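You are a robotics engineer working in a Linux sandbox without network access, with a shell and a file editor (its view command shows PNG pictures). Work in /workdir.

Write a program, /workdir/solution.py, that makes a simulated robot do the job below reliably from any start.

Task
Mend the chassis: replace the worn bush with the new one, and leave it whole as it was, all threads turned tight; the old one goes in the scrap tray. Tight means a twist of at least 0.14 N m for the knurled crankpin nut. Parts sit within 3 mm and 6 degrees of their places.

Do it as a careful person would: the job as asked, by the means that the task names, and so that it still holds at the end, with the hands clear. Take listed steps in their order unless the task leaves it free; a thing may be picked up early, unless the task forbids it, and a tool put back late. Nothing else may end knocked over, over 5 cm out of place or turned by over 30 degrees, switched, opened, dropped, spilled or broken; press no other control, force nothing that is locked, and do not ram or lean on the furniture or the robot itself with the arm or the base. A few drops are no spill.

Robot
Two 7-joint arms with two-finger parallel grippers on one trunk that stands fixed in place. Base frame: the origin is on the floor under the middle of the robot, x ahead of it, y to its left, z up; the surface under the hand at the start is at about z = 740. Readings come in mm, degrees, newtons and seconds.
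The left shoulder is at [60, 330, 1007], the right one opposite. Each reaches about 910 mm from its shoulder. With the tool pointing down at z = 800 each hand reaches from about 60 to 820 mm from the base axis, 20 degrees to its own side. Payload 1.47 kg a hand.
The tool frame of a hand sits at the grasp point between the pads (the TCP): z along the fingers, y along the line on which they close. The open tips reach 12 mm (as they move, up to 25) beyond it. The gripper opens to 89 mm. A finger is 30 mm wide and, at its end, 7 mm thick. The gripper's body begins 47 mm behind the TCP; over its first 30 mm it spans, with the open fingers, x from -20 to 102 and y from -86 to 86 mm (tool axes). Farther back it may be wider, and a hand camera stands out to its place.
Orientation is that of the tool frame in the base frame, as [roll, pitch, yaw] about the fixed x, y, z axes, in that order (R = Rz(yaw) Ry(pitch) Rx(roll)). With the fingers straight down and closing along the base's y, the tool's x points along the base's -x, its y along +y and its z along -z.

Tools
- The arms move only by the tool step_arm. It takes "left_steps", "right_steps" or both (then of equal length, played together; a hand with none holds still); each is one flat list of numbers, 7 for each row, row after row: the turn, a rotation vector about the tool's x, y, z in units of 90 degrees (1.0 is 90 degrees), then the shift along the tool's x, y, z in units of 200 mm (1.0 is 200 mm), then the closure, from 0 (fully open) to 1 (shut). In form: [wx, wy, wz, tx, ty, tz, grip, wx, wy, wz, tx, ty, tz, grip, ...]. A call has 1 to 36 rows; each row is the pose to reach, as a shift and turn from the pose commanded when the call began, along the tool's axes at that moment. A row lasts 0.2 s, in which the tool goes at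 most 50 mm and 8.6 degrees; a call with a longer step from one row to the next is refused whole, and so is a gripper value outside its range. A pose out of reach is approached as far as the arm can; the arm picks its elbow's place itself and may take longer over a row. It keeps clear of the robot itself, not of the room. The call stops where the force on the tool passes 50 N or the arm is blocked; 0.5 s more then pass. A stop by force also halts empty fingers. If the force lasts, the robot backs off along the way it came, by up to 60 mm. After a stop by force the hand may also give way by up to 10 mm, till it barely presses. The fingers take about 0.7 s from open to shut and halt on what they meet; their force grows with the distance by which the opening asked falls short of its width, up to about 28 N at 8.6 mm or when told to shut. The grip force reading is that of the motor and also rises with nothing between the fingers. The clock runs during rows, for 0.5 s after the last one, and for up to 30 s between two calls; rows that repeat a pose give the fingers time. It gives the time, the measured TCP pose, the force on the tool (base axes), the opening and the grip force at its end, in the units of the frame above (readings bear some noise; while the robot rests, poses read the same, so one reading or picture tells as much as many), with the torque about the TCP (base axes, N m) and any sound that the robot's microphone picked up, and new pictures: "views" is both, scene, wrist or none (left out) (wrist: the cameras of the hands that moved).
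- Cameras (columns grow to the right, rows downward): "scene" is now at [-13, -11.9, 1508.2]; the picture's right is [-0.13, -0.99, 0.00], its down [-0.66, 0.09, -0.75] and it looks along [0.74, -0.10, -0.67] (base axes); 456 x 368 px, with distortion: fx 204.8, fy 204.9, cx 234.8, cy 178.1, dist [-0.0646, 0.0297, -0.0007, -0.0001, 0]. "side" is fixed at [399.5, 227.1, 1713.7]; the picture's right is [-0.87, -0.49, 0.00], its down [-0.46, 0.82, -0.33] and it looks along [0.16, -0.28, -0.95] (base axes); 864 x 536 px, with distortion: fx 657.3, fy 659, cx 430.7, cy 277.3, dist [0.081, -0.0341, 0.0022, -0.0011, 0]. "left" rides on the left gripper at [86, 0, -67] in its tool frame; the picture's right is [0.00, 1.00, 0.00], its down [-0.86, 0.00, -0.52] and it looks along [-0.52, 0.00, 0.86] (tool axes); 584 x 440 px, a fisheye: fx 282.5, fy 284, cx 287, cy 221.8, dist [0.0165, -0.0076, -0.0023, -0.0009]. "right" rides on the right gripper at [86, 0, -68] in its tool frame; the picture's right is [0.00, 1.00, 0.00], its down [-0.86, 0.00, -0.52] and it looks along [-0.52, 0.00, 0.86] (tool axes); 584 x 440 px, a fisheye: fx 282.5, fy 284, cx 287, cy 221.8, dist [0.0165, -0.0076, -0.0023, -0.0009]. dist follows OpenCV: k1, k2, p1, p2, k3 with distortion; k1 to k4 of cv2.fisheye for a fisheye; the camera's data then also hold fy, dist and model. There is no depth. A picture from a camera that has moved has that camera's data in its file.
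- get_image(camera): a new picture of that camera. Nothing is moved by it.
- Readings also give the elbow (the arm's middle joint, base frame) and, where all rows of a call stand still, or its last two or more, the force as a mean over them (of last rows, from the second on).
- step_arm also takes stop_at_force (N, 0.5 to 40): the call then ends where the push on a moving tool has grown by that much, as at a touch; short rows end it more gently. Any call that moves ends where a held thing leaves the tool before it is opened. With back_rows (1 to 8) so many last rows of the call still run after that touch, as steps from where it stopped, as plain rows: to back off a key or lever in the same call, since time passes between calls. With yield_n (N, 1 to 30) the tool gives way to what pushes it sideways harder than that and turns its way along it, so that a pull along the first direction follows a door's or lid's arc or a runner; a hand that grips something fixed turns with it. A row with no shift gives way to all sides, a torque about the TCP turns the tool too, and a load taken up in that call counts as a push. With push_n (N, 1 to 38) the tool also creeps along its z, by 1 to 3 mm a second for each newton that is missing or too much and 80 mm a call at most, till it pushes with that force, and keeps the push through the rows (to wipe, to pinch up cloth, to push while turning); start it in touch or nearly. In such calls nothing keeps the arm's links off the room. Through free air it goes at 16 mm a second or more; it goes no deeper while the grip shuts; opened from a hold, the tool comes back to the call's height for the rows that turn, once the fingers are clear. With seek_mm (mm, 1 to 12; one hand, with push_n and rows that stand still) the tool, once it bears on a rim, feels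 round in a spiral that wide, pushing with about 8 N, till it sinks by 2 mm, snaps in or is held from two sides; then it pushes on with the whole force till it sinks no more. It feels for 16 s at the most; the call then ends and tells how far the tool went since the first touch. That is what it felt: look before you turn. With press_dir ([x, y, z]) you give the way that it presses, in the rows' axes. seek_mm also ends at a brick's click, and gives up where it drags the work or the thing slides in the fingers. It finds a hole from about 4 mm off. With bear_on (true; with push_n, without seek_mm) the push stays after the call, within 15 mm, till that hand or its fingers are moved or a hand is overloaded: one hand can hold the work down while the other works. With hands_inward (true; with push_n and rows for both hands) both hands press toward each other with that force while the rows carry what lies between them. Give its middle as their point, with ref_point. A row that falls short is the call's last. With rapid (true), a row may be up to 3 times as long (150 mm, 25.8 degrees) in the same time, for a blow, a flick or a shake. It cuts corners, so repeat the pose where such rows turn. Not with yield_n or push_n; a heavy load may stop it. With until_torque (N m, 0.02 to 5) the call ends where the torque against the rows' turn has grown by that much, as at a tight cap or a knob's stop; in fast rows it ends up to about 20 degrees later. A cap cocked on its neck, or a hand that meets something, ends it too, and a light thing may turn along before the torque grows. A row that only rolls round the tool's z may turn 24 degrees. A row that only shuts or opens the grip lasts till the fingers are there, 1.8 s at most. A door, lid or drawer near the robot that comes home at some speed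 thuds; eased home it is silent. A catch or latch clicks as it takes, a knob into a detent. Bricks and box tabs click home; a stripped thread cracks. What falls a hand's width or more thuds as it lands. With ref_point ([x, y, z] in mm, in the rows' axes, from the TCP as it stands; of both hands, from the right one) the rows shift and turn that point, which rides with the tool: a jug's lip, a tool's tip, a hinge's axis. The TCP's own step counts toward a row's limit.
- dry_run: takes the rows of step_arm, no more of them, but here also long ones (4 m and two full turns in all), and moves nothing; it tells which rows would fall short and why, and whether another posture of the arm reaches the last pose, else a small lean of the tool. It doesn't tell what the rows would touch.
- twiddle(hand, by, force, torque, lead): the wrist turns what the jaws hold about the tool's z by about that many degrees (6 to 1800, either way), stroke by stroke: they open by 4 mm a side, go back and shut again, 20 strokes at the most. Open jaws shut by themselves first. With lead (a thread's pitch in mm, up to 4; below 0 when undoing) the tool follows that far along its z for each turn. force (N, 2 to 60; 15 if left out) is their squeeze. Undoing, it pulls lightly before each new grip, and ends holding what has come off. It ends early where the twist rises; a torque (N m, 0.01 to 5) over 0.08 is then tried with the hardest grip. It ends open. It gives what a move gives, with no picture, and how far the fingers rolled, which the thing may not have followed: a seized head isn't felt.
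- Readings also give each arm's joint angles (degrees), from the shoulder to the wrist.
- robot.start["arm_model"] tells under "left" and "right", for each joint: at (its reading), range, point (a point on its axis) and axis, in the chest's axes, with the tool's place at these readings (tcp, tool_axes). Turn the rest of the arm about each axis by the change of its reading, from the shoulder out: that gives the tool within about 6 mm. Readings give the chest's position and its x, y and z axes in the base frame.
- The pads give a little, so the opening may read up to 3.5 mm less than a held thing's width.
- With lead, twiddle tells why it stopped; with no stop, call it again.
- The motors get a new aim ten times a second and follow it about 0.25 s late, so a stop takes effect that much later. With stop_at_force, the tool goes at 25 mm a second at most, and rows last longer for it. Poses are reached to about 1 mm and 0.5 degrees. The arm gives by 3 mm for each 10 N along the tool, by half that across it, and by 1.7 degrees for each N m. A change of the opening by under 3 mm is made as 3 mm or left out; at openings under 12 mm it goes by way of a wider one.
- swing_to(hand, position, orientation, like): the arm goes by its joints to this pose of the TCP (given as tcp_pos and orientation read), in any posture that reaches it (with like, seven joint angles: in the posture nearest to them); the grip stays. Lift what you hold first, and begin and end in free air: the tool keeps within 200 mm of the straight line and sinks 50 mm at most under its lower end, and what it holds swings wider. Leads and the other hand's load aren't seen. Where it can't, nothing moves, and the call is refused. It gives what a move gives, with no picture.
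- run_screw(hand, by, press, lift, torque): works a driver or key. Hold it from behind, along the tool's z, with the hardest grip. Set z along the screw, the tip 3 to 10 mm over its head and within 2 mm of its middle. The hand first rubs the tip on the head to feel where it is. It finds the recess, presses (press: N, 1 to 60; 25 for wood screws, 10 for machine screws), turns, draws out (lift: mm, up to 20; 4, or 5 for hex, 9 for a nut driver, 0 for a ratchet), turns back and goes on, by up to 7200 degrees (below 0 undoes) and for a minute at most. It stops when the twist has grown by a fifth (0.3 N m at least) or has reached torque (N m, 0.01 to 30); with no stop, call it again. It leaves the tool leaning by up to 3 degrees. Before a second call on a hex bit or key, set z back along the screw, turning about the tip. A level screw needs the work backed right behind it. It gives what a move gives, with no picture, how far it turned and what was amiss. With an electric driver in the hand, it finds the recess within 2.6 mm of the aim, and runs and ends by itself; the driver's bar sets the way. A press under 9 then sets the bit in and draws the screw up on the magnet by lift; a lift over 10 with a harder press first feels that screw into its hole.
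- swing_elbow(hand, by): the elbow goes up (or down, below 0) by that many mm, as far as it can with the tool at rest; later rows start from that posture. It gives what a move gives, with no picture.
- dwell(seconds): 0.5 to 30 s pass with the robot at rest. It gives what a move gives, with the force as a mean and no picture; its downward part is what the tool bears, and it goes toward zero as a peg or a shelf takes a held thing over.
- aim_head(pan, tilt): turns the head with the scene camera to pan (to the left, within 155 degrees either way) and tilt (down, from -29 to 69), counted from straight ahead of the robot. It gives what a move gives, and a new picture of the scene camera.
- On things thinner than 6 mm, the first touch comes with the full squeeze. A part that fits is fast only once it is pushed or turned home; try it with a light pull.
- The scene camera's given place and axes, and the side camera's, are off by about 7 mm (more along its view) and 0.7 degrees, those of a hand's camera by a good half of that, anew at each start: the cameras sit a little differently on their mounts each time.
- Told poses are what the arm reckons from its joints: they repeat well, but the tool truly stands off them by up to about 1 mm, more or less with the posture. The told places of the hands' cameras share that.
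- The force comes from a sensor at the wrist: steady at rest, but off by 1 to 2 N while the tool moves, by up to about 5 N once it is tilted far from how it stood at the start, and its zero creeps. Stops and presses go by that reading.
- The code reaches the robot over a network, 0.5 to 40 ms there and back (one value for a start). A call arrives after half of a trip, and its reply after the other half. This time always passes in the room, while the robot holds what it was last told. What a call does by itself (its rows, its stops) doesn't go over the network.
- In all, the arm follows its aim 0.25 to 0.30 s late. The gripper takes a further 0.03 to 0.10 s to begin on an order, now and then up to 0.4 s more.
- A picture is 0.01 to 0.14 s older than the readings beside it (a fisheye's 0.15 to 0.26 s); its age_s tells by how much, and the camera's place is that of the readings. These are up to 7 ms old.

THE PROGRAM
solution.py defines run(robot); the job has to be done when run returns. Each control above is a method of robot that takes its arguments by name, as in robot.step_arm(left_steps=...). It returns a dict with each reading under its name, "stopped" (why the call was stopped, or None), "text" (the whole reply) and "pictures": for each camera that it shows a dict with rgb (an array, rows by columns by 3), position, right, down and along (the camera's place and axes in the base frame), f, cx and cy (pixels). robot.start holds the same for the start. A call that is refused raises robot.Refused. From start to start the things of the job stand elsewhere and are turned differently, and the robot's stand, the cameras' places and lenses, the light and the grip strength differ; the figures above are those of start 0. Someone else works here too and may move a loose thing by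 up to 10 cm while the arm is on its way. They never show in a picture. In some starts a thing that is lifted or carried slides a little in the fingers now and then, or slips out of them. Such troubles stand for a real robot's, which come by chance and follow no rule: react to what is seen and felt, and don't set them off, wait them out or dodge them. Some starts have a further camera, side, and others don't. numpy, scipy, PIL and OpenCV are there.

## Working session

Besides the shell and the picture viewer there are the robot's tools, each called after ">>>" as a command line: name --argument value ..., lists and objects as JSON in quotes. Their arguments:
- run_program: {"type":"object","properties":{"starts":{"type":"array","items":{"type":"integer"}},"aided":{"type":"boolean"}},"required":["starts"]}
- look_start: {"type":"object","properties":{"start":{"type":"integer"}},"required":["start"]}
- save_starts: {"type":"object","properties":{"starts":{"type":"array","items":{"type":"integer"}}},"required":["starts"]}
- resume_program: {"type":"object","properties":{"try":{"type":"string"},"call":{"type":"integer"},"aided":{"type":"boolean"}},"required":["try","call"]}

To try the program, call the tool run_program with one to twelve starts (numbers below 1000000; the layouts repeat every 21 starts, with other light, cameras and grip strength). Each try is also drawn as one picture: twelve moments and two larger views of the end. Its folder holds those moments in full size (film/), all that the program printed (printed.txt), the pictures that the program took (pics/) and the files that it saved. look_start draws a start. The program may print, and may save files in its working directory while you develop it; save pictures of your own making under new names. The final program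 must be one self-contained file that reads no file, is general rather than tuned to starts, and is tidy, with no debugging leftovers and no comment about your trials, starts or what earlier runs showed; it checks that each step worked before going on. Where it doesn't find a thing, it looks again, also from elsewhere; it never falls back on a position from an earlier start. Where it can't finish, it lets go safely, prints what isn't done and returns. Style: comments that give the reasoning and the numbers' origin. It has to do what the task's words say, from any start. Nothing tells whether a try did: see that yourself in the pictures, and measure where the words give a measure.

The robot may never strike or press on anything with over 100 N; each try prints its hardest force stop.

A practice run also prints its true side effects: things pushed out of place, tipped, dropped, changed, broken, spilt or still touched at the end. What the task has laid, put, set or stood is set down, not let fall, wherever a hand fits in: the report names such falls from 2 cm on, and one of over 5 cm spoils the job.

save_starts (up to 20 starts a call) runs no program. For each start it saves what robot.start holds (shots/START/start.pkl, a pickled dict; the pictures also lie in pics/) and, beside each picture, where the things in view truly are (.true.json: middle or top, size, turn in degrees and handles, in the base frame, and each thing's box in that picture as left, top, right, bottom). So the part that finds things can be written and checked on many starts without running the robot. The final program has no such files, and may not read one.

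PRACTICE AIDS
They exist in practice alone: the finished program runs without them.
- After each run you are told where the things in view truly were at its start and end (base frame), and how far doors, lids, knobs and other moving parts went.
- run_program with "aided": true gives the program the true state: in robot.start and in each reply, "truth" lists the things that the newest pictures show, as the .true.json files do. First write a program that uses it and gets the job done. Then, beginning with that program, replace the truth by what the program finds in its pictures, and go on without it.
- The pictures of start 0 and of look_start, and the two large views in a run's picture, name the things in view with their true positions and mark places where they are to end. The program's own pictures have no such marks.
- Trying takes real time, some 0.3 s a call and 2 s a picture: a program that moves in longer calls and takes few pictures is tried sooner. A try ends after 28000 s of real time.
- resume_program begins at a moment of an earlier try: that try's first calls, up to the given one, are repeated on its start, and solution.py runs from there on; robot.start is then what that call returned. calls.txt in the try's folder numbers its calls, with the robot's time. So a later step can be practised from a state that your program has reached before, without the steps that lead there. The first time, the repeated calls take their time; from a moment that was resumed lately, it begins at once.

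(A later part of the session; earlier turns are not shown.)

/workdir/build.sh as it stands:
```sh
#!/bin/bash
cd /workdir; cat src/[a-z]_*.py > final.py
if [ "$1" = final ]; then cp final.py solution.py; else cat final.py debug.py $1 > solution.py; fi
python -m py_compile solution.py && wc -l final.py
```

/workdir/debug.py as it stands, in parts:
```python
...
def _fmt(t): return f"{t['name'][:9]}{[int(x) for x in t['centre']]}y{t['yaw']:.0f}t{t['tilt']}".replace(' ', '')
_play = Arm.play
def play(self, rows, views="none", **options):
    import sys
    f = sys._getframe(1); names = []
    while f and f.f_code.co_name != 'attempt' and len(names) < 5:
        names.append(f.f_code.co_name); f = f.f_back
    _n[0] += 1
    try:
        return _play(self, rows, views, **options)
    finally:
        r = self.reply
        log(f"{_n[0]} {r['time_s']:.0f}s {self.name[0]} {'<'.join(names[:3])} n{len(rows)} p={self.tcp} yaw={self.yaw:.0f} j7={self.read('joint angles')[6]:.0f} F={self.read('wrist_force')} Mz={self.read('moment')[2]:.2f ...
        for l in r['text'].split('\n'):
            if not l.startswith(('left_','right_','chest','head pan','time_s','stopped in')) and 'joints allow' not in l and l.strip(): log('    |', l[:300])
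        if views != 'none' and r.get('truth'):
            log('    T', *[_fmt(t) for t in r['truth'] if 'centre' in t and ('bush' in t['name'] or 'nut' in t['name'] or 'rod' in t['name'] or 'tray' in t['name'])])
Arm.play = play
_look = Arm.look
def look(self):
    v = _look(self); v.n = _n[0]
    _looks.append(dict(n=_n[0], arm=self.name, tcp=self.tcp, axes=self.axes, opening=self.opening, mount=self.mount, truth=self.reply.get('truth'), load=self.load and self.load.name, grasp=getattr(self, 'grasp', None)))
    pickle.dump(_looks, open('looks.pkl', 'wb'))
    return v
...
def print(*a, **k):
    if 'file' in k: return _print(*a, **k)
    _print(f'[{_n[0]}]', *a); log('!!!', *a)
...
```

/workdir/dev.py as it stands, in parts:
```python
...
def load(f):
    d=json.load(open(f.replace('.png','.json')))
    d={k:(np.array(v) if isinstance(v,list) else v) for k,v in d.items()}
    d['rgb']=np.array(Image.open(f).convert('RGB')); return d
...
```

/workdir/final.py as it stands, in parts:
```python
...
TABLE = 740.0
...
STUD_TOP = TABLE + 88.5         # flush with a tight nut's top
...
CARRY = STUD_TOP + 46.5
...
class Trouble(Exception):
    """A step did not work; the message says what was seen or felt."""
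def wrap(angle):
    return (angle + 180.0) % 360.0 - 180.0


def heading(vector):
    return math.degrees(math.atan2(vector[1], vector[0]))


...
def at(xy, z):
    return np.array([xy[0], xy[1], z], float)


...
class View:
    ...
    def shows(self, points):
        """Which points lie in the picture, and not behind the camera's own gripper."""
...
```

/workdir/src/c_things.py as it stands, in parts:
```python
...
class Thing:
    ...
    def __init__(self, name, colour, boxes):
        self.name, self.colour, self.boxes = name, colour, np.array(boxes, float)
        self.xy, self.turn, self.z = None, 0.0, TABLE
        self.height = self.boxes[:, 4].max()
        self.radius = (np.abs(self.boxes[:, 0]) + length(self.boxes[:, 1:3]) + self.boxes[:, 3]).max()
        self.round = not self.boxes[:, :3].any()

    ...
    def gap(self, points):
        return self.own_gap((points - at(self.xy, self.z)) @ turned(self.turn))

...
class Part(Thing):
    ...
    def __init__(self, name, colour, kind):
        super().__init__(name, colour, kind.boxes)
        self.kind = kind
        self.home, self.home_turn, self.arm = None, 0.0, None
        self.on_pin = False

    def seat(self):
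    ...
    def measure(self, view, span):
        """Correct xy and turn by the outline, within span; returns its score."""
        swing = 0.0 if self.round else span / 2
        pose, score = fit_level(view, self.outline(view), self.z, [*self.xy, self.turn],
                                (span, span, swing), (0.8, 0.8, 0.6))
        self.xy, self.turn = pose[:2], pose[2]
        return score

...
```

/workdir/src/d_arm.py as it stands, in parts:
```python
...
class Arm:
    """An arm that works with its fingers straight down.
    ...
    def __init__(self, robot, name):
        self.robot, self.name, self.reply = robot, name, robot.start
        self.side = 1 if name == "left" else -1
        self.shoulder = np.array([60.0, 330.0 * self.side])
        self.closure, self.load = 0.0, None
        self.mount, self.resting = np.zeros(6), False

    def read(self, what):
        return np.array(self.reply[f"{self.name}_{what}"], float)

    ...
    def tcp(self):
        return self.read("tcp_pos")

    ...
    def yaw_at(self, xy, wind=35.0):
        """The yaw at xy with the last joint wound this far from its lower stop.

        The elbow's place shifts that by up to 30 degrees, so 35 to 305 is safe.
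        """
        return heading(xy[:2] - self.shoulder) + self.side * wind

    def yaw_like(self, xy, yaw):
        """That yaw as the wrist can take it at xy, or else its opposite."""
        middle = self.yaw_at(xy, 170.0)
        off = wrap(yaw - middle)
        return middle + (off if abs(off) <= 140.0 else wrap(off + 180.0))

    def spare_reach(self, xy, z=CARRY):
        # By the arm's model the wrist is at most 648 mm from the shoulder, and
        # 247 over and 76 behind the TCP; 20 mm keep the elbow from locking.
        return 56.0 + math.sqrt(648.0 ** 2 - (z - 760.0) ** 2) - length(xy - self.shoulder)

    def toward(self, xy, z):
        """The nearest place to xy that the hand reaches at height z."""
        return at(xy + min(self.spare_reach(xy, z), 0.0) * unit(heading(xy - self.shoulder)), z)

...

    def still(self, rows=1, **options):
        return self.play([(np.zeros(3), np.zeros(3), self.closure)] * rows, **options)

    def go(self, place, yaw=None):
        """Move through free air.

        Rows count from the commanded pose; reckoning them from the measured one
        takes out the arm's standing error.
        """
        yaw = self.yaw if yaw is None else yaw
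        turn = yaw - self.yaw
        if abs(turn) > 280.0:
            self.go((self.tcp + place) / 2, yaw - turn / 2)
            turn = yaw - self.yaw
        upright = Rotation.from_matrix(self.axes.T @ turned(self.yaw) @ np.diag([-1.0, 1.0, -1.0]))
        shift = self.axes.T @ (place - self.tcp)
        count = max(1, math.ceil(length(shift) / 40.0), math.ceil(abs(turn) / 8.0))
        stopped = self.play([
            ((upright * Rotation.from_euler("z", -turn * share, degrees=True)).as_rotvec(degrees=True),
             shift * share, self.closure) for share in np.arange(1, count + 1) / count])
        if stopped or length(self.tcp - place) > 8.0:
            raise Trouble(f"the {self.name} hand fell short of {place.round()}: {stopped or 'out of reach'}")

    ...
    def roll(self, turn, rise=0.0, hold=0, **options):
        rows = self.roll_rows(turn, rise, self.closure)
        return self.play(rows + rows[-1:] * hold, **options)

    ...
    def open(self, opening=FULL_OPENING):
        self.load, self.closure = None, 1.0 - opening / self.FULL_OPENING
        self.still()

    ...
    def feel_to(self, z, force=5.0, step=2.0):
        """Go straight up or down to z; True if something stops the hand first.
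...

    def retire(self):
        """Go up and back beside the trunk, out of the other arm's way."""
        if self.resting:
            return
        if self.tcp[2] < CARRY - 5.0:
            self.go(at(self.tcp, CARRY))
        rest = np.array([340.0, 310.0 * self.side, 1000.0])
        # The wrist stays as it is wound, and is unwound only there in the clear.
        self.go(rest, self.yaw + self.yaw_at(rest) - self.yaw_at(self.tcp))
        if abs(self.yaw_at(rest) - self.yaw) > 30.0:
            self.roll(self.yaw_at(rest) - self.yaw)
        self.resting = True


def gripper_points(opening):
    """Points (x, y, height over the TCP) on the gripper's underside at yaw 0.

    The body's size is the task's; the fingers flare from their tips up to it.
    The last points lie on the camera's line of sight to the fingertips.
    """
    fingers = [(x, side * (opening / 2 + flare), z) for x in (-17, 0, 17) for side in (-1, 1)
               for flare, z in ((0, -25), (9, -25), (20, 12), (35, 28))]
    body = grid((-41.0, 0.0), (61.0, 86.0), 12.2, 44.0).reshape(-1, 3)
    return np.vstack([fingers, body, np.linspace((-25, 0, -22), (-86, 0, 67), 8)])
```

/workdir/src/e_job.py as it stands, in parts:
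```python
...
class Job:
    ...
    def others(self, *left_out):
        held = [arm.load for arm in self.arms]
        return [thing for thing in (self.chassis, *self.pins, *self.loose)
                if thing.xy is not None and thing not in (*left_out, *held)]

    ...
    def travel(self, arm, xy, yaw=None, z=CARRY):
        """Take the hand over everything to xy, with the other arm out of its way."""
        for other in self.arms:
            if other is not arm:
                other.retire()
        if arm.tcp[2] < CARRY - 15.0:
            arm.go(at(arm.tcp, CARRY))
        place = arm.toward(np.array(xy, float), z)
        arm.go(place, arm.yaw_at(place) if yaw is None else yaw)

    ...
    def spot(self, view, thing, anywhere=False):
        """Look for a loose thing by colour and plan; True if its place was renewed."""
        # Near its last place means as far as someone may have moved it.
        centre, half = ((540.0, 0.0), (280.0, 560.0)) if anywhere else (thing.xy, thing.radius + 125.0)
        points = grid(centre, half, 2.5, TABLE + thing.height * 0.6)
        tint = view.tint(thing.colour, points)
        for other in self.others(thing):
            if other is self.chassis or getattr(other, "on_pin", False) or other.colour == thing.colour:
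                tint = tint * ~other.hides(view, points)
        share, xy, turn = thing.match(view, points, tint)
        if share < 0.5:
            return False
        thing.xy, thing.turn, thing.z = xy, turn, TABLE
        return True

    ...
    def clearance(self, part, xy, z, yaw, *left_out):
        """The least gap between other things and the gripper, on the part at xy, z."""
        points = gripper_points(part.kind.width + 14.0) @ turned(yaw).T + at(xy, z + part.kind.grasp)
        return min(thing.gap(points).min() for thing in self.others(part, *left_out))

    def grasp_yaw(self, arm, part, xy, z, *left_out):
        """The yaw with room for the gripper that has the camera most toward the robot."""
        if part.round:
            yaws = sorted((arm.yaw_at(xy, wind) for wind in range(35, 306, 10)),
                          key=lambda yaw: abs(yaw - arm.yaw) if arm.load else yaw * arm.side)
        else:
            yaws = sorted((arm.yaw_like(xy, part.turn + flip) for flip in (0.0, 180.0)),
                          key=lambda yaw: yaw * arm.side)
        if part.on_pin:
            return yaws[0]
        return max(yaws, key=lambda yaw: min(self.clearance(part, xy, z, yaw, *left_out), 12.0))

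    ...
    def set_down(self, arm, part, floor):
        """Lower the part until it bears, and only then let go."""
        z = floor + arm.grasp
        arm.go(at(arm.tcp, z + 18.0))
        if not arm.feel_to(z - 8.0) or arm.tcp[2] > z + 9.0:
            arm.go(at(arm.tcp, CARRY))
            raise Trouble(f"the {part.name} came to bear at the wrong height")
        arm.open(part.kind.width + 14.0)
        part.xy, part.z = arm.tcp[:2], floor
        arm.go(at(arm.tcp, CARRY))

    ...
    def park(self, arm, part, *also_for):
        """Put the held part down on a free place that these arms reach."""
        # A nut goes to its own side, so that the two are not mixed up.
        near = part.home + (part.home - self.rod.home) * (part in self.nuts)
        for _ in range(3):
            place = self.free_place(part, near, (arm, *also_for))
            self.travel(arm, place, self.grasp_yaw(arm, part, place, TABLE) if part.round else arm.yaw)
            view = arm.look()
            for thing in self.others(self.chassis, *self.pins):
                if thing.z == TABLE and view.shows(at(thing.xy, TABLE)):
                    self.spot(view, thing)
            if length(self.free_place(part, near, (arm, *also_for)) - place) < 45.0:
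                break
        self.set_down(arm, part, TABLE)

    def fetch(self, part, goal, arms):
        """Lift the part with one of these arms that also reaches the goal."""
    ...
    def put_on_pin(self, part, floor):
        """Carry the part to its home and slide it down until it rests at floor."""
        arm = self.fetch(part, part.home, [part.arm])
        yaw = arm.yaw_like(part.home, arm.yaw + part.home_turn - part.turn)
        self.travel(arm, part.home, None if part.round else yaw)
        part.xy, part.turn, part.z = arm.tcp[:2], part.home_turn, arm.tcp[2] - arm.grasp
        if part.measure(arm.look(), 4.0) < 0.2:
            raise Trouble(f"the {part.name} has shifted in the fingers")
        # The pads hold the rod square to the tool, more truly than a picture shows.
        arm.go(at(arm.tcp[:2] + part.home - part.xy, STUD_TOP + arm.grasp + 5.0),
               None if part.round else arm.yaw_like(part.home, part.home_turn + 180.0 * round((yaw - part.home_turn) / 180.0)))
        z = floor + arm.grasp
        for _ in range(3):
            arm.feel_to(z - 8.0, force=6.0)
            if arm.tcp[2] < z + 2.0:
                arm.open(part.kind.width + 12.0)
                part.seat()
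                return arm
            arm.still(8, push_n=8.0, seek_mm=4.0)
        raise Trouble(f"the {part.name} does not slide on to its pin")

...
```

View /workdir/runs/012_start2/film.png

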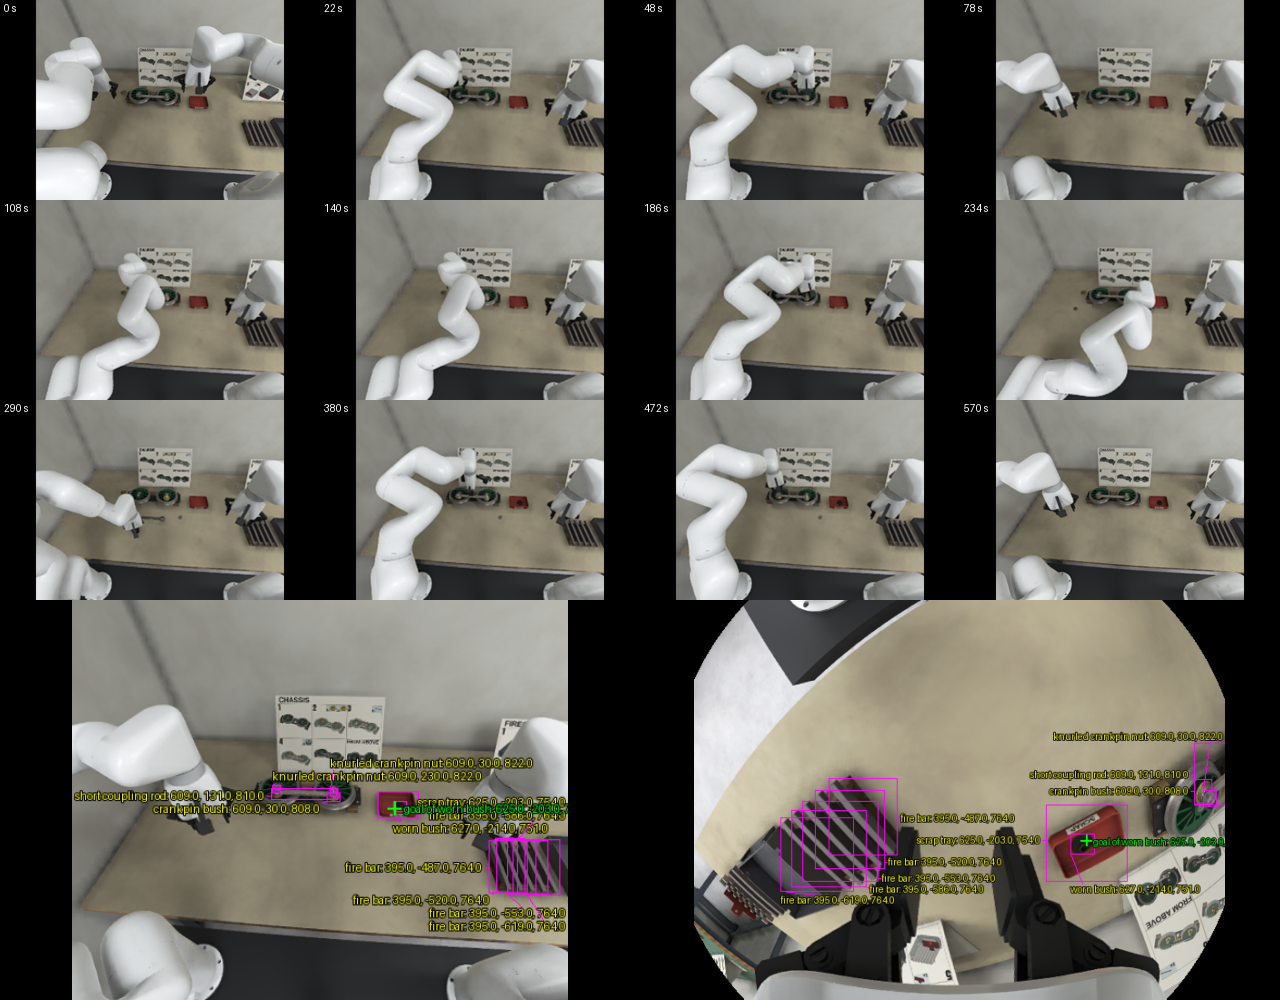

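```bash
cd /workdir && python - <<'E'
import re
p='src/d_arm.py'; s=open(p).read()
s=s.replace('''        self.closure, self.load = 0.0, None
        self.mount, self.resting = np.zeros(6), False
''','''        self.closure, self.mount, self.resting = 0.0, np.zeros(6), False
        # The part in the fingers, and the TCP's height over its underside.
        self.load, self.grasp = None, 0.0
''')
old=s[s.index('    def play(self, rows'):s.index('    def still(self')]
new='''    def order(self, control, **arguments):
        """Call one of the robot's controls; returns why it stopped, if it did."""
        try:
            self.reply = control(**arguments)
        except self.robot.Refused as refusal:
            raise Trouble(f"a move was refused: {refusal}") from None
        self.resting = False
        if self.load and self.opening < self.load.kind.width - 6.0:
            part, self.load = self.load, None
            part.xy, part.z, part.on_pin = self.tcp[:2], TABLE, False
            raise Trouble(f"the {part.name} slipped from the fingers")
        return self.reply["stopped"]

    def play(self, rows, views="none", **options):
        """Run rows of (turn, shift, closure)."""
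        steps = [float(value) for turn, shift, closure in rows
                 for value in (*np.divide(turn, 90.0), *np.divide(shift, 200.0), closure)]
        self.closure = rows[-1][2]
        return self.order(self.robot.step_arm, **{self.name + "_steps": steps}, views=views, **options)

'''
s=s.replace(old,new)
s=s.replace('''        turn = yaw - self.yaw
        if abs(turn) > 280.0:
            self.go((self.tcp + place) / 2, yaw - turn / 2)
            turn = yaw - self.yaw
''','''        # A plain roll may be three times as fast as one on the way.
        if abs(yaw - self.yaw) > 70.0:
            self.roll(yaw - self.yaw + self.yaw_at(self.tcp) - self.yaw_at(place))
        turn = yaw - self.yaw
''')
s=s.replace('''        self.load, self.closure = None, 1.0 - opening / self.FULL_OPENING
''','''        self.load, self.closure = None, max(1.0 - opening / self.FULL_OPENING, 0.0)
''')
old=s[s.index('    def retire(self)'):s.index('def gripper_points')]
new='''    def retire(self):
        """Go to the arm's own side, out of the other's way, with the elbow up.

        Rows may wind the shoulder up and swing the elbow out toward the wall.  A
        swing by the joints undoes that; it starts high, as it may sink by 50 mm.
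        """
        if self.resting:
            return
        if self.tcp[2] < CARRY - 5.0:
            self.go(at(self.tcp, CARRY))
        if self.tcp[2] < 950.0:
            self.go(self.toward(self.tcp[:2], 960.0))
        rest = [570.0, 360.0 * self.side, 1020.0]
        # By the arm's model these joints reach it with the arm in an upright plane.
        stopped = self.order(self.robot.swing_to, hand=self.name, position=rest,
                             orientation=[180.0, 0.0, wrap(self.yaw_at(rest) + 180.0)],
                             like=[0.0, 6.0, 0.0, 100.0, 0.0, 73.0, -145.0])
        if stopped:
            raise Trouble(f"the {self.name} hand fell short of its rest: {stopped}")
        self.resting = True


'''
s=s.replace(old,new)
s=s.replace("return heading(xy[:2] - self.shoulder) + self.side * wind","return heading(np.subtract(xy[:2], self.shoulder)) + self.side * wind")
open(p,'w').write(s)

p='src/c_things.py'; s=open(p).read()
s=s.replace("        self.xy, self.turn, self.z = None, 0.0, TABLE\n","        self.xy, self.turn, self.z, self.on_pin = None, 0.0, TABLE, False\n")
s=s.replace('''        self.home, self.home_turn, self.arm = None, 0.0, None
        self.on_pin = False
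''','''        self.home, self.home_turn, self.arm = None, 0.0, None
''')
open(p,'w').write(s)

p='src/e_job.py'; s=open(p).read()
s=s.replace('getattr(other, "on_pin", False)','other.on_pin')
s=s.replace('''        if arm.tcp[2] < CARRY - 15.0:
            arm.go(at(arm.tcp, CARRY))
        place =''','''        # The upper arm's roll is zero with the elbow straight up.
        if abs(arm.read("joint angles")[2]) > 65.0 and not arm.load:
            arm.retire()
        if arm.tcp[2] < CARRY - 15.0:
            arm.go(at(arm.tcp, CARRY))
        place =''')
s=s.replace('''        return min(thing.gap(points).min() for thing in self.others(part, *left_out))
''','''        # The leaflet stands as little as 70 mm behind the hubs.
        behind = self.chassis.xy[0] + 70.0 - points[:, 0].max()
        return min(behind, *(thing.gap(points).min() for thing in self.others(part, *left_out)))
''')
s=s.replace('''            yaws = sorted((arm.yaw_at(xy, wind) for wind in range(35, 306, 10)),
                          key=lambda yaw: abs(yaw - arm.yaw) if arm.load else yaw * arm.side)
''','''            yaws = [arm.yaw_at(xy, wind) for wind in range(35, 306, 10)]
''')
s=s.replace('''        # A nut goes to its own side, so that the two are not mixed up.
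        near = part.home + (part.home - self.rod.home) * (part in self.nuts)
''','''        # A nut goes to its own side, so that the two are not mixed up.
        near = part.home + 0.6 * (part.home - self.rod.home) * (part in self.nuts)
        if also_for:
            near = np.array([near[0], 0.0])
''')
old=s[s.index('        arm = self.fetch(part, part.home, [part.arm])'):s.index('        z = floor + arm.grasp\n        for _ in range(3):\n            arm.feel_to(z - 8.0, force=6.0)')]
new='''        arm = self.fetch(part, part.home, [part.arm])
        # The pads hold the rod square to the tool, more truly than a picture shows.
        yaw = arm.yaw_at(part.home) if part.round else arm.yaw_like(part.home, part.home_turn)
        self.travel(arm, part.home, yaw)
        part.xy, part.turn, part.z = arm.tcp[:2], part.home_turn, arm.tcp[2] - arm.grasp
        if part.measure(arm.look(), 4.0) < 0.2:
            raise Trouble(f"the {part.name} has shifted in the fingers")
        arm.go(at(arm.tcp[:2] + part.home - part.xy, STUD_TOP + arm.grasp + 5.0), yaw)
'''
s=s.replace(old,new)
s=s.replace('''            yaws = sorted((arm.yaw_like(xy, part.turn + flip) for flip in (0.0, 180.0)),
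                          key=lambda yaw: yaw * arm.side)
''','''            yaws = [arm.yaw_like(xy, part.turn + flip) for flip in (0.0, 180.0)]
''')
open(p,'w').write(s)

p='debug.py'; s=open(p).read()
s=s.replace("_play = Arm.play\ndef play(self, rows, views=\"none\", **options):","_play = Arm.order\ndef play(self, control, **options):")
s=s.replace("f = sys._getframe(1); names = []","f = sys._getframe(2); names = []; views = options.get('views', 'none')")
s=s.replace("return _play(self, rows, views, **options)","return _play(self, control, **options)")
s=s.replace(" n{len(rows)} "," ")
s=s.replace("j7={self.read('joint angles')[6]:.0f}","j7={self.read('joint angles')[6]:.0f} j3={self.read('joint angles')[2]:.0f}")
s=s.replace("Arm.play = play","Arm.order = play")
open(p,'w').write(s)
E
grep -n "yaw_like" src/*.py
```

```text
src/d_arm.py:49:    def yaw_like(self, xy, yaw):
src/e_job.py:171:            yaws = [arm.yaw_like(xy, part.turn + flip) for flip in (0.0, 180.0)]
src/e_job.py:276:        yaw = arm.yaw_at(part.home) if part.round else arm.yaw_like(part.home, part.home_turn)
```

```bash
cd /workdir && python - <<'E'
p='src/d_arm.py'; s=open(p).read()
old=s[s.index('    def yaw_like(self'):s.index('    def spare_reach')]
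new='''    def yaws_along(self, xy, turn):
        """The yaws at xy that close the fingers across this heading, least wound first."""
        wind = 35.0 + self.side * (turn - self.yaw_at(xy)) % 180.0
        return [self.yaw_at(xy, each) for each in (wind, wind + 180.0) if each <= 305.0]

'''
s=s.replace(old,new)
open(p,'w').write(s)
p='src/e_job.py'; s=open(p).read()
s=s.replace("yaws = [arm.yaw_like(xy, part.turn + flip) for flip in (0.0, 180.0)]","yaws = arm.yaws_along(xy, part.turn)")
s=s.replace('''        # The pads hold the rod square to the tool, more truly than a picture shows.
        yaw = arm.yaw_at(part.home) if part.round else arm.yaw_like(part.home, part.home_turn)
''','''        # The pads hold the rod square to the tool, more truly than a picture shows.
        # It goes back the same way round.
        yaw = arm.yaw_at(part.home) if part.round else min(
            arm.yaws_along(part.home, part.home_turn),
            key=lambda yaw: abs(wrap(yaw - arm.yaw + part.turn - part.home_turn)))
''')
open(p,'w').write(s)
E
python -c "print(35+1*(90-8)%180, 35+-1*(90+8)%180)"; ./build.sh
```

```text
117 117
1068 final.py
```

>>> run_program --starts '[3,5,13,17,18,1,4,6,7,8,10,11]' --aided true

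```text
start 3: the program ran to its end; ended at 532 s after 266 calls; force stops 0; side effects: none; picture: runs/015_start3/film.png
truly, at the start (base frame, mm): new bush middle [484.0, 102.0, 747.0], turned 62.0 degrees; crankpin bush middle [659.0, -170.0, 808.0], turned -90.0 degrees; short coupling rod middle [659.0, -70.0, 810.0], turned -90.0 degrees; knurled crankpin nut middle [659.0, 30.0, 822.0], turned -90.0 degrees; knurled crankpin nut middle [659.0, -170.0, 822.0], turned -90.0 degrees; worn bush middle [659.0, 30.0, 808.0], turned -90.0 degrees; tray top [561.0, -23.0, 744.0], turned 87.0 degrees; scrap tray middle [561.0, -23.0, 754.0], turned 87.0 degrees
truly, at the end (base frame, mm): new bush middle [659.0, 30.0, 808.0], turned 64.0 degrees; crankpin bush middle [659.0, -170.0, 808.0], turned -90.0 degrees; short coupling rod middle [659.0, -70.0, 810.0], turned -90.0 degrees; knurled crankpin nut middle [659.0, 30.0, 822.0], turned 32.0 degrees; knurled crankpin nut middle [659.0, -170.0, 822.0], turned -37.0 degrees; worn bush middle [558.0, -22.0, 751.0], turned -100.0 degrees; tray top [561.0, -23.0, 744.0], turned 87.0 degrees; fire bar middle [445.0, -687.0, 764.0], turned 0.0 degrees; scrap tray middle [561.0, -23.0, 754.0], turned 87.0 degrees
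[266] The chassis is mended.
calls 266 real 1199

start 5: the program ran to its end; ended at 560 s after 286 calls; force stops 0; side effects: none; picture: runs/015_start5/film.png
truly, at the start (base frame, mm): new bush middle [488.0, 258.0, 747.0], turned 28.0 degrees; crankpin bush middle [609.0, -170.0, 808.0], turned -90.0 degrees; short coupling rod middle [609.0, -70.0, 810.0], turned -90.0 degrees; knurled crankpin nut middle [609.0, 30.0, 822.0], turned -90.0 degrees; knurled crankpin nut middle [609.0, -170.0, 822.0], turned -90.0 degrees; worn bush middle [609.0, 30.0, 808.0], turned -90.0 degrees; tray top [521.0, -371.0, 744.0], turned -65.0 degrees; scrap tray middle [521.0, -371.0, 754.0], turned -65.0 degrees
truly, at the end (base frame, mm): new bush middle [609.0, 30.0, 808.0], turned 8.0 degrees; crankpin bush middle [609.0, -170.0, 808.0], turned -90.0 degrees; short coupling rod middle [610.0, -70.0, 810.0], turned -90.0 degrees; knurled crankpin nut middle [609.0, 30.0, 822.0], turned 25.0 degrees; knurled crankpin nut middle [609.0, -170.0, 822.0], turned -37.0 degrees; worn bush middle [520.0, -365.0, 751.0], turned -128.0 degrees; tray top [521.0, -371.0, 744.0], turned -65.0 degrees; scrap tray middle [521.0, -371.0, 754.0], turned -65.0 degrees; fire bar middle [395.0, -687.0, 764.0], turned 0.0 degrees
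[286] The chassis is mended.
calls 286 real 1380

start 13: the program ran to its end; ended at 584 s after 299 calls; force stops 0; side effects: none; picture: runs/015_start13/film.png
truly, at the start (base frame, mm): new bush middle [707.0, 363.0, 747.0], turned 107.0 degrees; crankpin bush middle [659.0, -70.0, 808.0], turned -90.0 degrees; short coupling rod middle [659.0, 30.0, 810.0], turned -90.0 degrees; knurled crankpin nut middle [659.0, 130.0, 822.0], turned -90.0 degrees; knurled crankpin nut middle [659.0, -70.0, 822.0], turned -90.0 degrees; worn bush middle [659.0, 130.0, 808.0], turned -90.0 degrees; tray top [647.0, -264.0, 744.0], turned -74.0 degrees; fire bar middle [445.0, -653.0, 764.0], turned 0.0 degrees; fire bar middle [445.0, -620.0, 764.0], turned 0.0 degrees; fire bar middle [445.0, -686.0, 764.0], turned 0.0 degrees; fire bar middle [445.0, -587.0, 764.0], turned 0.0 degrees; fire bar middle [445.0, -719.0, 764.0], turned 0.0 degrees; ashpan middle [452.0, -855.0, 765.0], turned -90.0 degrees
truly, at the end (base frame, mm): new bush middle [659.0, 130.0, 808.0], turned 85.0 degrees; crankpin bush middle [659.0, -70.0, 808.0], turned -90.0 degrees; short coupling rod middle [660.0, 30.0, 810.0], turned -90.0 degrees; knurled crankpin nut middle [659.0, 130.0, 822.0], turned 9.0 degrees; knurled crankpin nut middle [659.0, -70.0, 822.0], turned -32.0 degrees; worn bush middle [650.0, -265.0, 751.0], turned -133.0 degrees; tray top [647.0, -264.0, 744.0], turned -74.0 degrees; scrap tray middle [647.0, -264.0, 754.0], turned -74.0 degrees; fire bar middle [445.0, -587.0, 764.0], turned 0.0 degrees; fire bar middle [445.0, -620.0, 764.0], turned 0.0 degrees; fire bar middle [445.0, -653.0, 764.0], turned 0.0 degrees; fire bar middle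 [445.0, -686.0, 764.0], turned 0.0 degrees
[299] The chassis is mended.
calls 299 real 1428

start 17: the program ran to its end; ended at 589 s after 298 calls; force stops 0; side effects: none; picture: runs/015_start17/film.png
truly, at the start (base frame, mm): new bush middle [664.0, 380.0, 747.0], turned -138.0 degrees; crankpin bush middle [659.0, 30.0, 808.0], turned -90.0 degrees; short coupling rod middle [659.0, 130.0, 810.0], turned -90.0 degrees; knurled crankpin nut middle [659.0, 230.0, 822.0], turned -90.0 degrees; knurled crankpin nut middle [659.0, 30.0, 822.0], turned -90.0 degrees; worn bush middle [659.0, 230.0, 808.0], turned -90.0 degrees; tray top [530.0, -180.0, 744.0], turned -91.0 degrees; scrap tray middle [530.0, -180.0, 754.0], turned -91.0 degrees
truly, at the end (base frame, mm): new bush middle [659.0, 230.0, 808.0], turned -152.0 degrees; crankpin bush middle [659.0, 30.0, 808.0], turned -90.0 degrees; short coupling rod middle [660.0, 130.0, 810.0], turned -90.0 degrees; knurled crankpin nut middle [659.0, 230.0, 822.0], turned 19.0 degrees; knurled crankpin nut middle [659.0, 30.0, 822.0], turned 28.0 degrees; worn bush middle [534.0, -183.0, 751.0], turned -131.0 degrees; tray top [530.0, -180.0, 744.0], turned -91.0 degrees; fire bar middle [445.0, -487.0, 764.0], turned 0.0 degrees; fire bar middle [445.0, -520.0, 764.0], turned 0.0 degrees; scrap tray middle [530.0, -180.0, 754.0], turned -91.0 degrees; fire bar middle [445.0, -553.0, 764.0], turned 0.0 degrees; fire bar middle [445.0, -586.0, 764.0], turned 0.0 degrees; fire bar middle [445.0, -619.0, 764.0], turned 0.0 degrees; chassis leaflet middle [899.0, 193.0, 873.0], turned -100.0 degrees
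[298] The chassis is mended.
calls 298 real 1354

start 18: the program ran to its end; ended at 581 s after 296 calls; force stops 0; side effects: none; picture: runs/015_start18/film.png
truly, at the start (base frame, mm): new bush middle [539.0, 335.0, 747.0], turned 25.0 degrees; crankpin bush middle [659.0, 30.0, 808.0], turned -90.0 degrees; short coupling rod middle [659.0, 130.0, 810.0], turned -90.0 degrees; knurled crankpin nut middle [659.0, 230.0, 822.0], turned -90.0 degrees; knurled crankpin nut middle [659.0, 30.0, 822.0], turned -90.0 degrees; worn bush middle [659.0, 230.0, 808.0], turned -90.0 degrees; tray top [714.0, -222.0, 744.0], turned -52.0 degrees; scrap tray middle [714.0, -222.0, 754.0], turned -52.0 degrees; fire bar middle [445.0, -487.0, 764.0], turned 0.0 degrees
truly, at the end (base frame, mm): new bush middle [659.0, 230.0, 808.0], turned 14.0 degrees; crankpin bush middle [659.0, 30.0, 808.0], turned -90.0 degrees; short coupling rod middle [660.0, 130.0, 810.0], turned -90.0 degrees; knurled crankpin nut middle [659.0, 230.0, 822.0], turned 17.0 degrees; knurled crankpin nut middle [659.0, 30.0, 822.0], turned 26.0 degrees; worn bush middle [718.0, -221.0, 751.0], turned -140.0 degrees; tray top [714.0, -222.0, 744.0], turned -52.0 degrees; fire bar middle [445.0, -487.0, 764.0], turned 0.0 degrees; fire bar middle [445.0, -520.0, 764.0], turned 0.0 degrees; scrap tray middle [714.0, -222.0, 754.0], turned -52.0 degrees; fire bar middle [445.0, -553.0, 764.0], turned 0.0 degrees; fire bar middle [445.0, -586.0, 764.0], turned 0.0 degrees; fire bar middle [445.0, -619.0, 764.0], turned 0.0 degrees; chassis leaflet middle [877.0, 214.0, 873.0], turned -89.0 degrees
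[296] The chassis is mended.
calls 296 real 1328

start 1: the program ran to its end; ended at 628 s after 299 calls; force stops 0; side effects: none; picture: runs/015_start1/film.png
truly, at the start (base frame, mm): new bush middle [550.0, 226.0, 747.0], turned -43.0 degrees; crankpin bush middle [659.0, -70.0, 808.0], turned -90.0 degrees; short coupling rod middle [659.0, 30.0, 810.0], turned -90.0 degrees; knurled crankpin nut middle [659.0, 130.0, 822.0], turned -90.0 degrees; knurled crankpin nut middle [659.0, -70.0, 822.0], turned -90.0 degrees; worn bush middle [659.0, 130.0, 808.0], turned -90.0 degrees; tray top [512.0, -162.0, 744.0], turned -113.0 degrees; scrap tray middle [512.0, -162.0, 754.0], turned -113.0 degrees
truly, at the end (base frame, mm): new bush middle [659.0, 130.0, 808.0], turned -53.0 degrees; crankpin bush middle [659.0, -70.0, 808.0], turned -88.0 degrees; short coupling rod middle [659.0, 30.0, 810.0], turned -90.0 degrees; knurled crankpin nut middle [659.0, 130.0, 822.0], turned 12.0 degrees; knurled crankpin nut middle [659.0, -70.0, 822.0], turned -27.0 degrees; worn bush middle [516.0, -171.0, 751.0], turned -119.0 degrees; tray top [512.0, -162.0, 744.0], turned -113.0 degrees; scrap tray middle [512.0, -162.0, 754.0], turned -113.0 degrees; fire bar middle [445.0, -587.0, 764.0], turned 0.0 degrees; fire bar middle [445.0, -620.0, 764.0], turned 0.0 degrees; fire bar middle [445.0, -653.0, 764.0], turned 0.0 degrees; fire bar middle [445.0, -686.0, 764.0], turned 0.0 degrees
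[180] Trouble: the rod does not slide on to its pin.
[299] The chassis is mended.
calls 299 real 1646

start 4: the program ran to its end; ended at 676 s after 334 calls; force stops 0; side effects: none; picture: runs/015_start4/film.png
truly, at the start (base frame, mm): new bush middle [506.0, 106.0, 747.0], turned -176.0 degrees; crankpin bush middle [609.0, -20.0, 808.0], turned -90.0 degrees; short coupling rod middle [609.0, 80.0, 810.0], turned -90.0 degrees; knurled crankpin nut middle [609.0, 180.0, 822.0], turned -90.0 degrees; knurled crankpin nut middle [609.0, -20.0, 822.0], turned -90.0 degrees; worn bush middle [609.0, 180.0, 808.0], turned -90.0 degrees; tray top [495.0, -251.0, 744.0], turned -91.0 degrees; scrap tray middle [495.0, -251.0, 754.0], turned -91.0 degrees
truly, at the end (base frame, mm): new bush middle [609.0, 180.0, 808.0], turned -159.0 degrees; crankpin bush middle [609.0, -20.0, 808.0], turned -87.0 degrees; short coupling rod middle [609.0, 79.0, 810.0], turned -90.0 degrees; knurled crankpin nut middle [609.0, 180.0, 822.0], turned 12.0 degrees; knurled crankpin nut middle [609.0, -20.0, 822.0], turned -38.0 degrees; worn bush middle [498.0, -254.0, 751.0], turned -140.0 degrees; tray top [495.0, -251.0, 744.0], turned -91.0 degrees; scrap tray middle [495.0, -251.0, 754.0], turned -91.0 degrees; fire bar middle [395.0, -537.0, 764.0], turned 0.0 degrees; fire bar middle [395.0, -570.0, 764.0], turned 0.0 degrees; chassis leaflet middle [860.0, 176.0, 873.0], turned -92.0 degrees; fire bar middle [395.0, -603.0, 764.0], turned 0.0 degrees; fire bar middle [395.0, -636.0, 764.0], turned 0.0 degrees; fire bar middle [395.0, -669.0, 764.0], turned 0.0 degrees
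[199] Trouble: the rod does not slide on to its pin.
[201] Trouble: the rod slipped from the fingers.
[207] Trouble: the rod does not show under the fingers.
[216] Trouble: the rod was no longer in its place.
[334] The chassis is mended.
calls 334 real 1594

start 6: the program ran to its end; ended at 566 s after 293 calls; force stops 0; side effects: none; picture: runs/015_start6/film.png
truly, at the start (base frame, mm): new bush middle [661.0, 297.0, 747.0], turned -176.0 degrees; crankpin bush middle [609.0, -70.0, 808.0], turned -90.0 degrees; short coupling rod middle [609.0, 30.0, 810.0], turned -90.0 degrees; knurled crankpin nut middle [609.0, 130.0, 822.0], turned -90.0 degrees; knurled crankpin nut middle [609.0, -70.0, 822.0], turned -90.0 degrees; worn bush middle [609.0, 130.0, 808.0], turned -90.0 degrees; tray top [697.0, -333.0, 744.0], turned -121.0 degrees; scrap tray middle [697.0, -333.0, 754.0], turned -121.0 degrees
truly, at the end (base frame, mm): new bush middle [609.0, 130.0, 808.0], turned 168.0 degrees; crankpin bush middle [609.0, -70.0, 808.0], turned -90.0 degrees; short coupling rod middle [609.0, 30.0, 810.0], turned -90.0 degrees; knurled crankpin nut middle [609.0, 130.0, 822.0], turned 26.0 degrees; knurled crankpin nut middle [609.0, -70.0, 822.0], turned -32.0 degrees; worn bush middle [701.0, -333.0, 751.0], turned -143.0 degrees; tray top [697.0, -333.0, 744.0], turned -121.0 degrees; scrap tray middle [697.0, -333.0, 754.0], turned -121.0 degrees; fire bar middle [395.0, -587.0, 764.0], turned 0.0 degrees; fire bar middle [395.0, -620.0, 764.0], turned 0.0 degrees; fire bar middle [395.0, -653.0, 764.0], turned 0.0 degrees; fire bar middle [395.0, -686.0, 764.0], turned 0.0 degrees
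[293] The chassis is mended.
calls 293 real 1280

start 7: the program ran to its end; ended at 724 s after 353 calls; force stops 0; side effects: none; picture: runs/015_start7/film.png
truly, at the start (base frame, mm): new bush middle [605.0, 230.0, 747.0], turned -33.0 degrees; crankpin bush middle [609.0, -170.0, 808.0], turned -90.0 degrees; short coupling rod middle [609.0, -70.0, 810.0], turned -90.0 degrees; knurled crankpin nut middle [609.0, 30.0, 822.0], turned -90.0 degrees; knurled crankpin nut middle [609.0, -170.0, 822.0], turned -90.0 degrees; worn bush middle [609.0, 30.0, 808.0], turned -90.0 degrees; tray top [567.0, -349.0, 744.0], turned -93.0 degrees
truly, at the end (base frame, mm): new bush middle [609.0, 30.0, 808.0], turned -53.0 degrees; crankpin bush middle [609.0, -170.0, 808.0], turned -92.0 degrees; short coupling rod middle [609.0, -70.0, 810.0], turned -90.0 degrees; knurled crankpin nut middle [609.0, 30.0, 822.0], turned 22.0 degrees; knurled crankpin nut middle [609.0, -170.0, 822.0], turned -33.0 degrees; worn bush middle [566.0, -352.0, 751.0], turned -125.0 degrees; tray top [567.0, -349.0, 744.0], turned -93.0 degrees; scrap tray middle [567.0, -349.0, 754.0], turned -93.0 degrees; chassis leaflet middle [847.0, -156.0, 873.0], turned -94.0 degrees; fire bar middle [395.0, -687.0, 764.0], turned 0.0 degrees
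[186] Trouble: the rod does not slide on to its pin.
[203] Trouble: the rod slipped from the fingers.
[224] Trouble: the rod does not slide on to its pin.
[265] Trouble: the left nut was no longer in its place.
[353] The chassis is mended.
calls 353 real 1820

start 8: the program ran to its end; ended at 574 s after 295 calls; force stops 0; side effects: none; picture: runs/015_start8/film.png
truly, at the start (base frame, mm): new bush middle [523.0, 308.0, 747.0], turned 137.0 degrees; crankpin bush middle [609.0, -20.0, 808.0], turned -90.0 degrees; short coupling rod middle [609.0, 80.0, 810.0], turned -90.0 degrees; knurled crankpin nut middle [609.0, 180.0, 822.0], turned -90.0 degrees; knurled crankpin nut middle [609.0, -20.0, 822.0], turned -90.0 degrees; worn bush middle [609.0, 180.0, 808.0], turned -90.0 degrees; tray top [600.0, -283.0, 744.0], turned -87.0 degrees; scrap tray middle [600.0, -283.0, 754.0], turned -87.0 degrees
truly, at the end (base frame, mm): new bush middle [609.0, 180.0, 808.0], turned 125.0 degrees; crankpin bush middle [609.0, -20.0, 808.0], turned -90.0 degrees; short coupling rod middle [609.0, 80.0, 810.0], turned -90.0 degrees; knurled crankpin nut middle [609.0, 180.0, 822.0], turned 17.0 degrees; knurled crankpin nut middle [609.0, -20.0, 822.0], turned -36.0 degrees; worn bush middle [602.0, -286.0, 751.0], turned -144.0 degrees; tray top [600.0, -283.0, 744.0], turned -87.0 degrees; scrap tray middle [600.0, -283.0, 754.0], turned -87.0 degrees; fire bar middle [395.0, -537.0, 764.0], turned 0.0 degrees; fire bar middle [395.0, -570.0, 764.0], turned 0.0 degrees; fire bar middle [395.0, -603.0, 764.0], turned 0.0 degrees; fire bar middle [395.0, -636.0, 764.0], turned 0.0 degrees; fire bar middle [395.0, -669.0, 764.0],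 turned 0.0 degrees
[295] The chassis is mended.
calls 295 real 1303

start 10: the program ran to its end; ended at 654 s after 317 calls; force stops 0; side effects: none; picture: runs/015_start10/film.png
truly, at the start (base frame, mm): new bush middle [514.0, 281.0, 747.0], turned -166.0 degrees; crankpin bush middle [609.0, 30.0, 808.0], turned -90.0 degrees; short coupling rod middle [609.0, 130.0, 810.0], turned -90.0 degrees; knurled crankpin nut middle [609.0, 230.0, 822.0], turned -90.0 degrees; knurled crankpin nut middle [609.0, 30.0, 822.0], turned -90.0 degrees; worn bush middle [609.0, 230.0, 808.0], turned -90.0 degrees; tray top [627.0, -176.0, 744.0], turned -74.0 degrees; scrap tray middle [627.0, -176.0, 754.0], turned -74.0 degrees
truly, at the end (base frame, mm): new bush middle [609.0, 230.0, 808.0], turned -172.0 degrees; crankpin bush middle [609.0, 30.0, 808.0], turned -85.0 degrees; short coupling rod middle [609.0, 130.0, 810.0], turned -90.0 degrees; knurled crankpin nut middle [609.0, 230.0, 822.0], turned 22.0 degrees; knurled crankpin nut middle [609.0, 30.0, 822.0], turned 25.0 degrees; worn bush middle [629.0, -188.0, 751.0], turned -117.0 degrees; tray top [627.0, -176.0, 744.0], turned -74.0 degrees; fire bar middle [395.0, -487.0, 764.0], turned 0.0 degrees; scrap tray middle [627.0, -176.0, 754.0], turned -74.0 degrees; fire bar middle [395.0, -520.0, 764.0], turned 0.0 degrees; chassis leaflet middle [832.0, 191.0, 873.0], turned -94.0 degrees; fire bar middle [395.0, -553.0, 764.0], turned 0.0 degrees; fire bar middle [395.0, -586.0, 764.0], turned 0.0 degrees; fire bar middle [395.0, -619.0, 764.0], turned 0.0 degrees
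[139] Trouble: the worn bush slipped from the fingers.
[201] Trouble: the rod does not slide on to its pin.
[317] The chassis is mended.
calls 317 real 1601

start 11: the program ran to its end; ended at 707 s after 340 calls; force stops 0; side effects: none; picture: runs/015_start11/film.png
truly, at the start (base frame, mm): new bush middle [560.0, 259.0, 747.0], turned 90.0 degrees; crankpin bush middle [659.0, -20.0, 808.0], turned -90.0 degrees; short coupling rod middle [659.0, 80.0, 810.0], turned -90.0 degrees; knurled crankpin nut middle [659.0, 180.0, 822.0], turned -90.0 degrees; knurled crankpin nut middle [659.0, -20.0, 822.0], turned -90.0 degrees; worn bush middle [659.0, 180.0, 808.0], turned -90.0 degrees; tray top [590.0, -198.0, 744.0], turned -52.0 degrees; scrap tray middle [590.0, -198.0, 754.0], turned -52.0 degrees; chassis leaflet middle [938.0, 206.0, 873.0], turned -89.0 degrees
truly, at the end (base frame, mm): new bush middle [659.0, 180.0, 808.0], turned 84.0 degrees; crankpin bush middle [659.0, -20.0, 808.0], turned -90.0 degrees; short coupling rod middle [659.0, 80.0, 810.0], turned -90.0 degrees; knurled crankpin nut middle [659.0, 180.0, 822.0], turned 13.0 degrees; knurled crankpin nut middle [659.0, -19.0, 822.0], turned -176.0 degrees; worn bush middle [594.0, -197.0, 751.0], turned -129.0 degrees; tray top [590.0, -198.0, 744.0], turned -52.0 degrees; scrap tray middle [590.0, -198.0, 754.0], turned -52.0 degrees; fire bar middle [445.0, -537.0, 764.0], turned 0.0 degrees; fire bar middle [445.0, -570.0, 764.0], turned 0.0 degrees; fire bar middle [445.0, -603.0, 764.0], turned 0.0 degrees; fire bar middle [445.0, -636.0, 764.0], turned 0.0 degrees; fire bar middle [445.0, -669.0, 764.0], turned 0.0 degrees; chassis leaflet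 middle [938.0, 206.0, 873.0], turned -89.0 degrees
[94] Trouble: the right nut slipped from the fingers.
[283] Trouble: the right nut does not get tight.
[311] Trouble: the right nut does not get tight.
[318] Trouble: the nut is not between the fingers.
[324] Trouble: the nut is not between the fingers.
[330] Trouble: the nut is not between the fingers.
[336] Trouble: the nut is not between the fingers.
[340] Not done: tightening the right nut.
calls 340 real 1668
```

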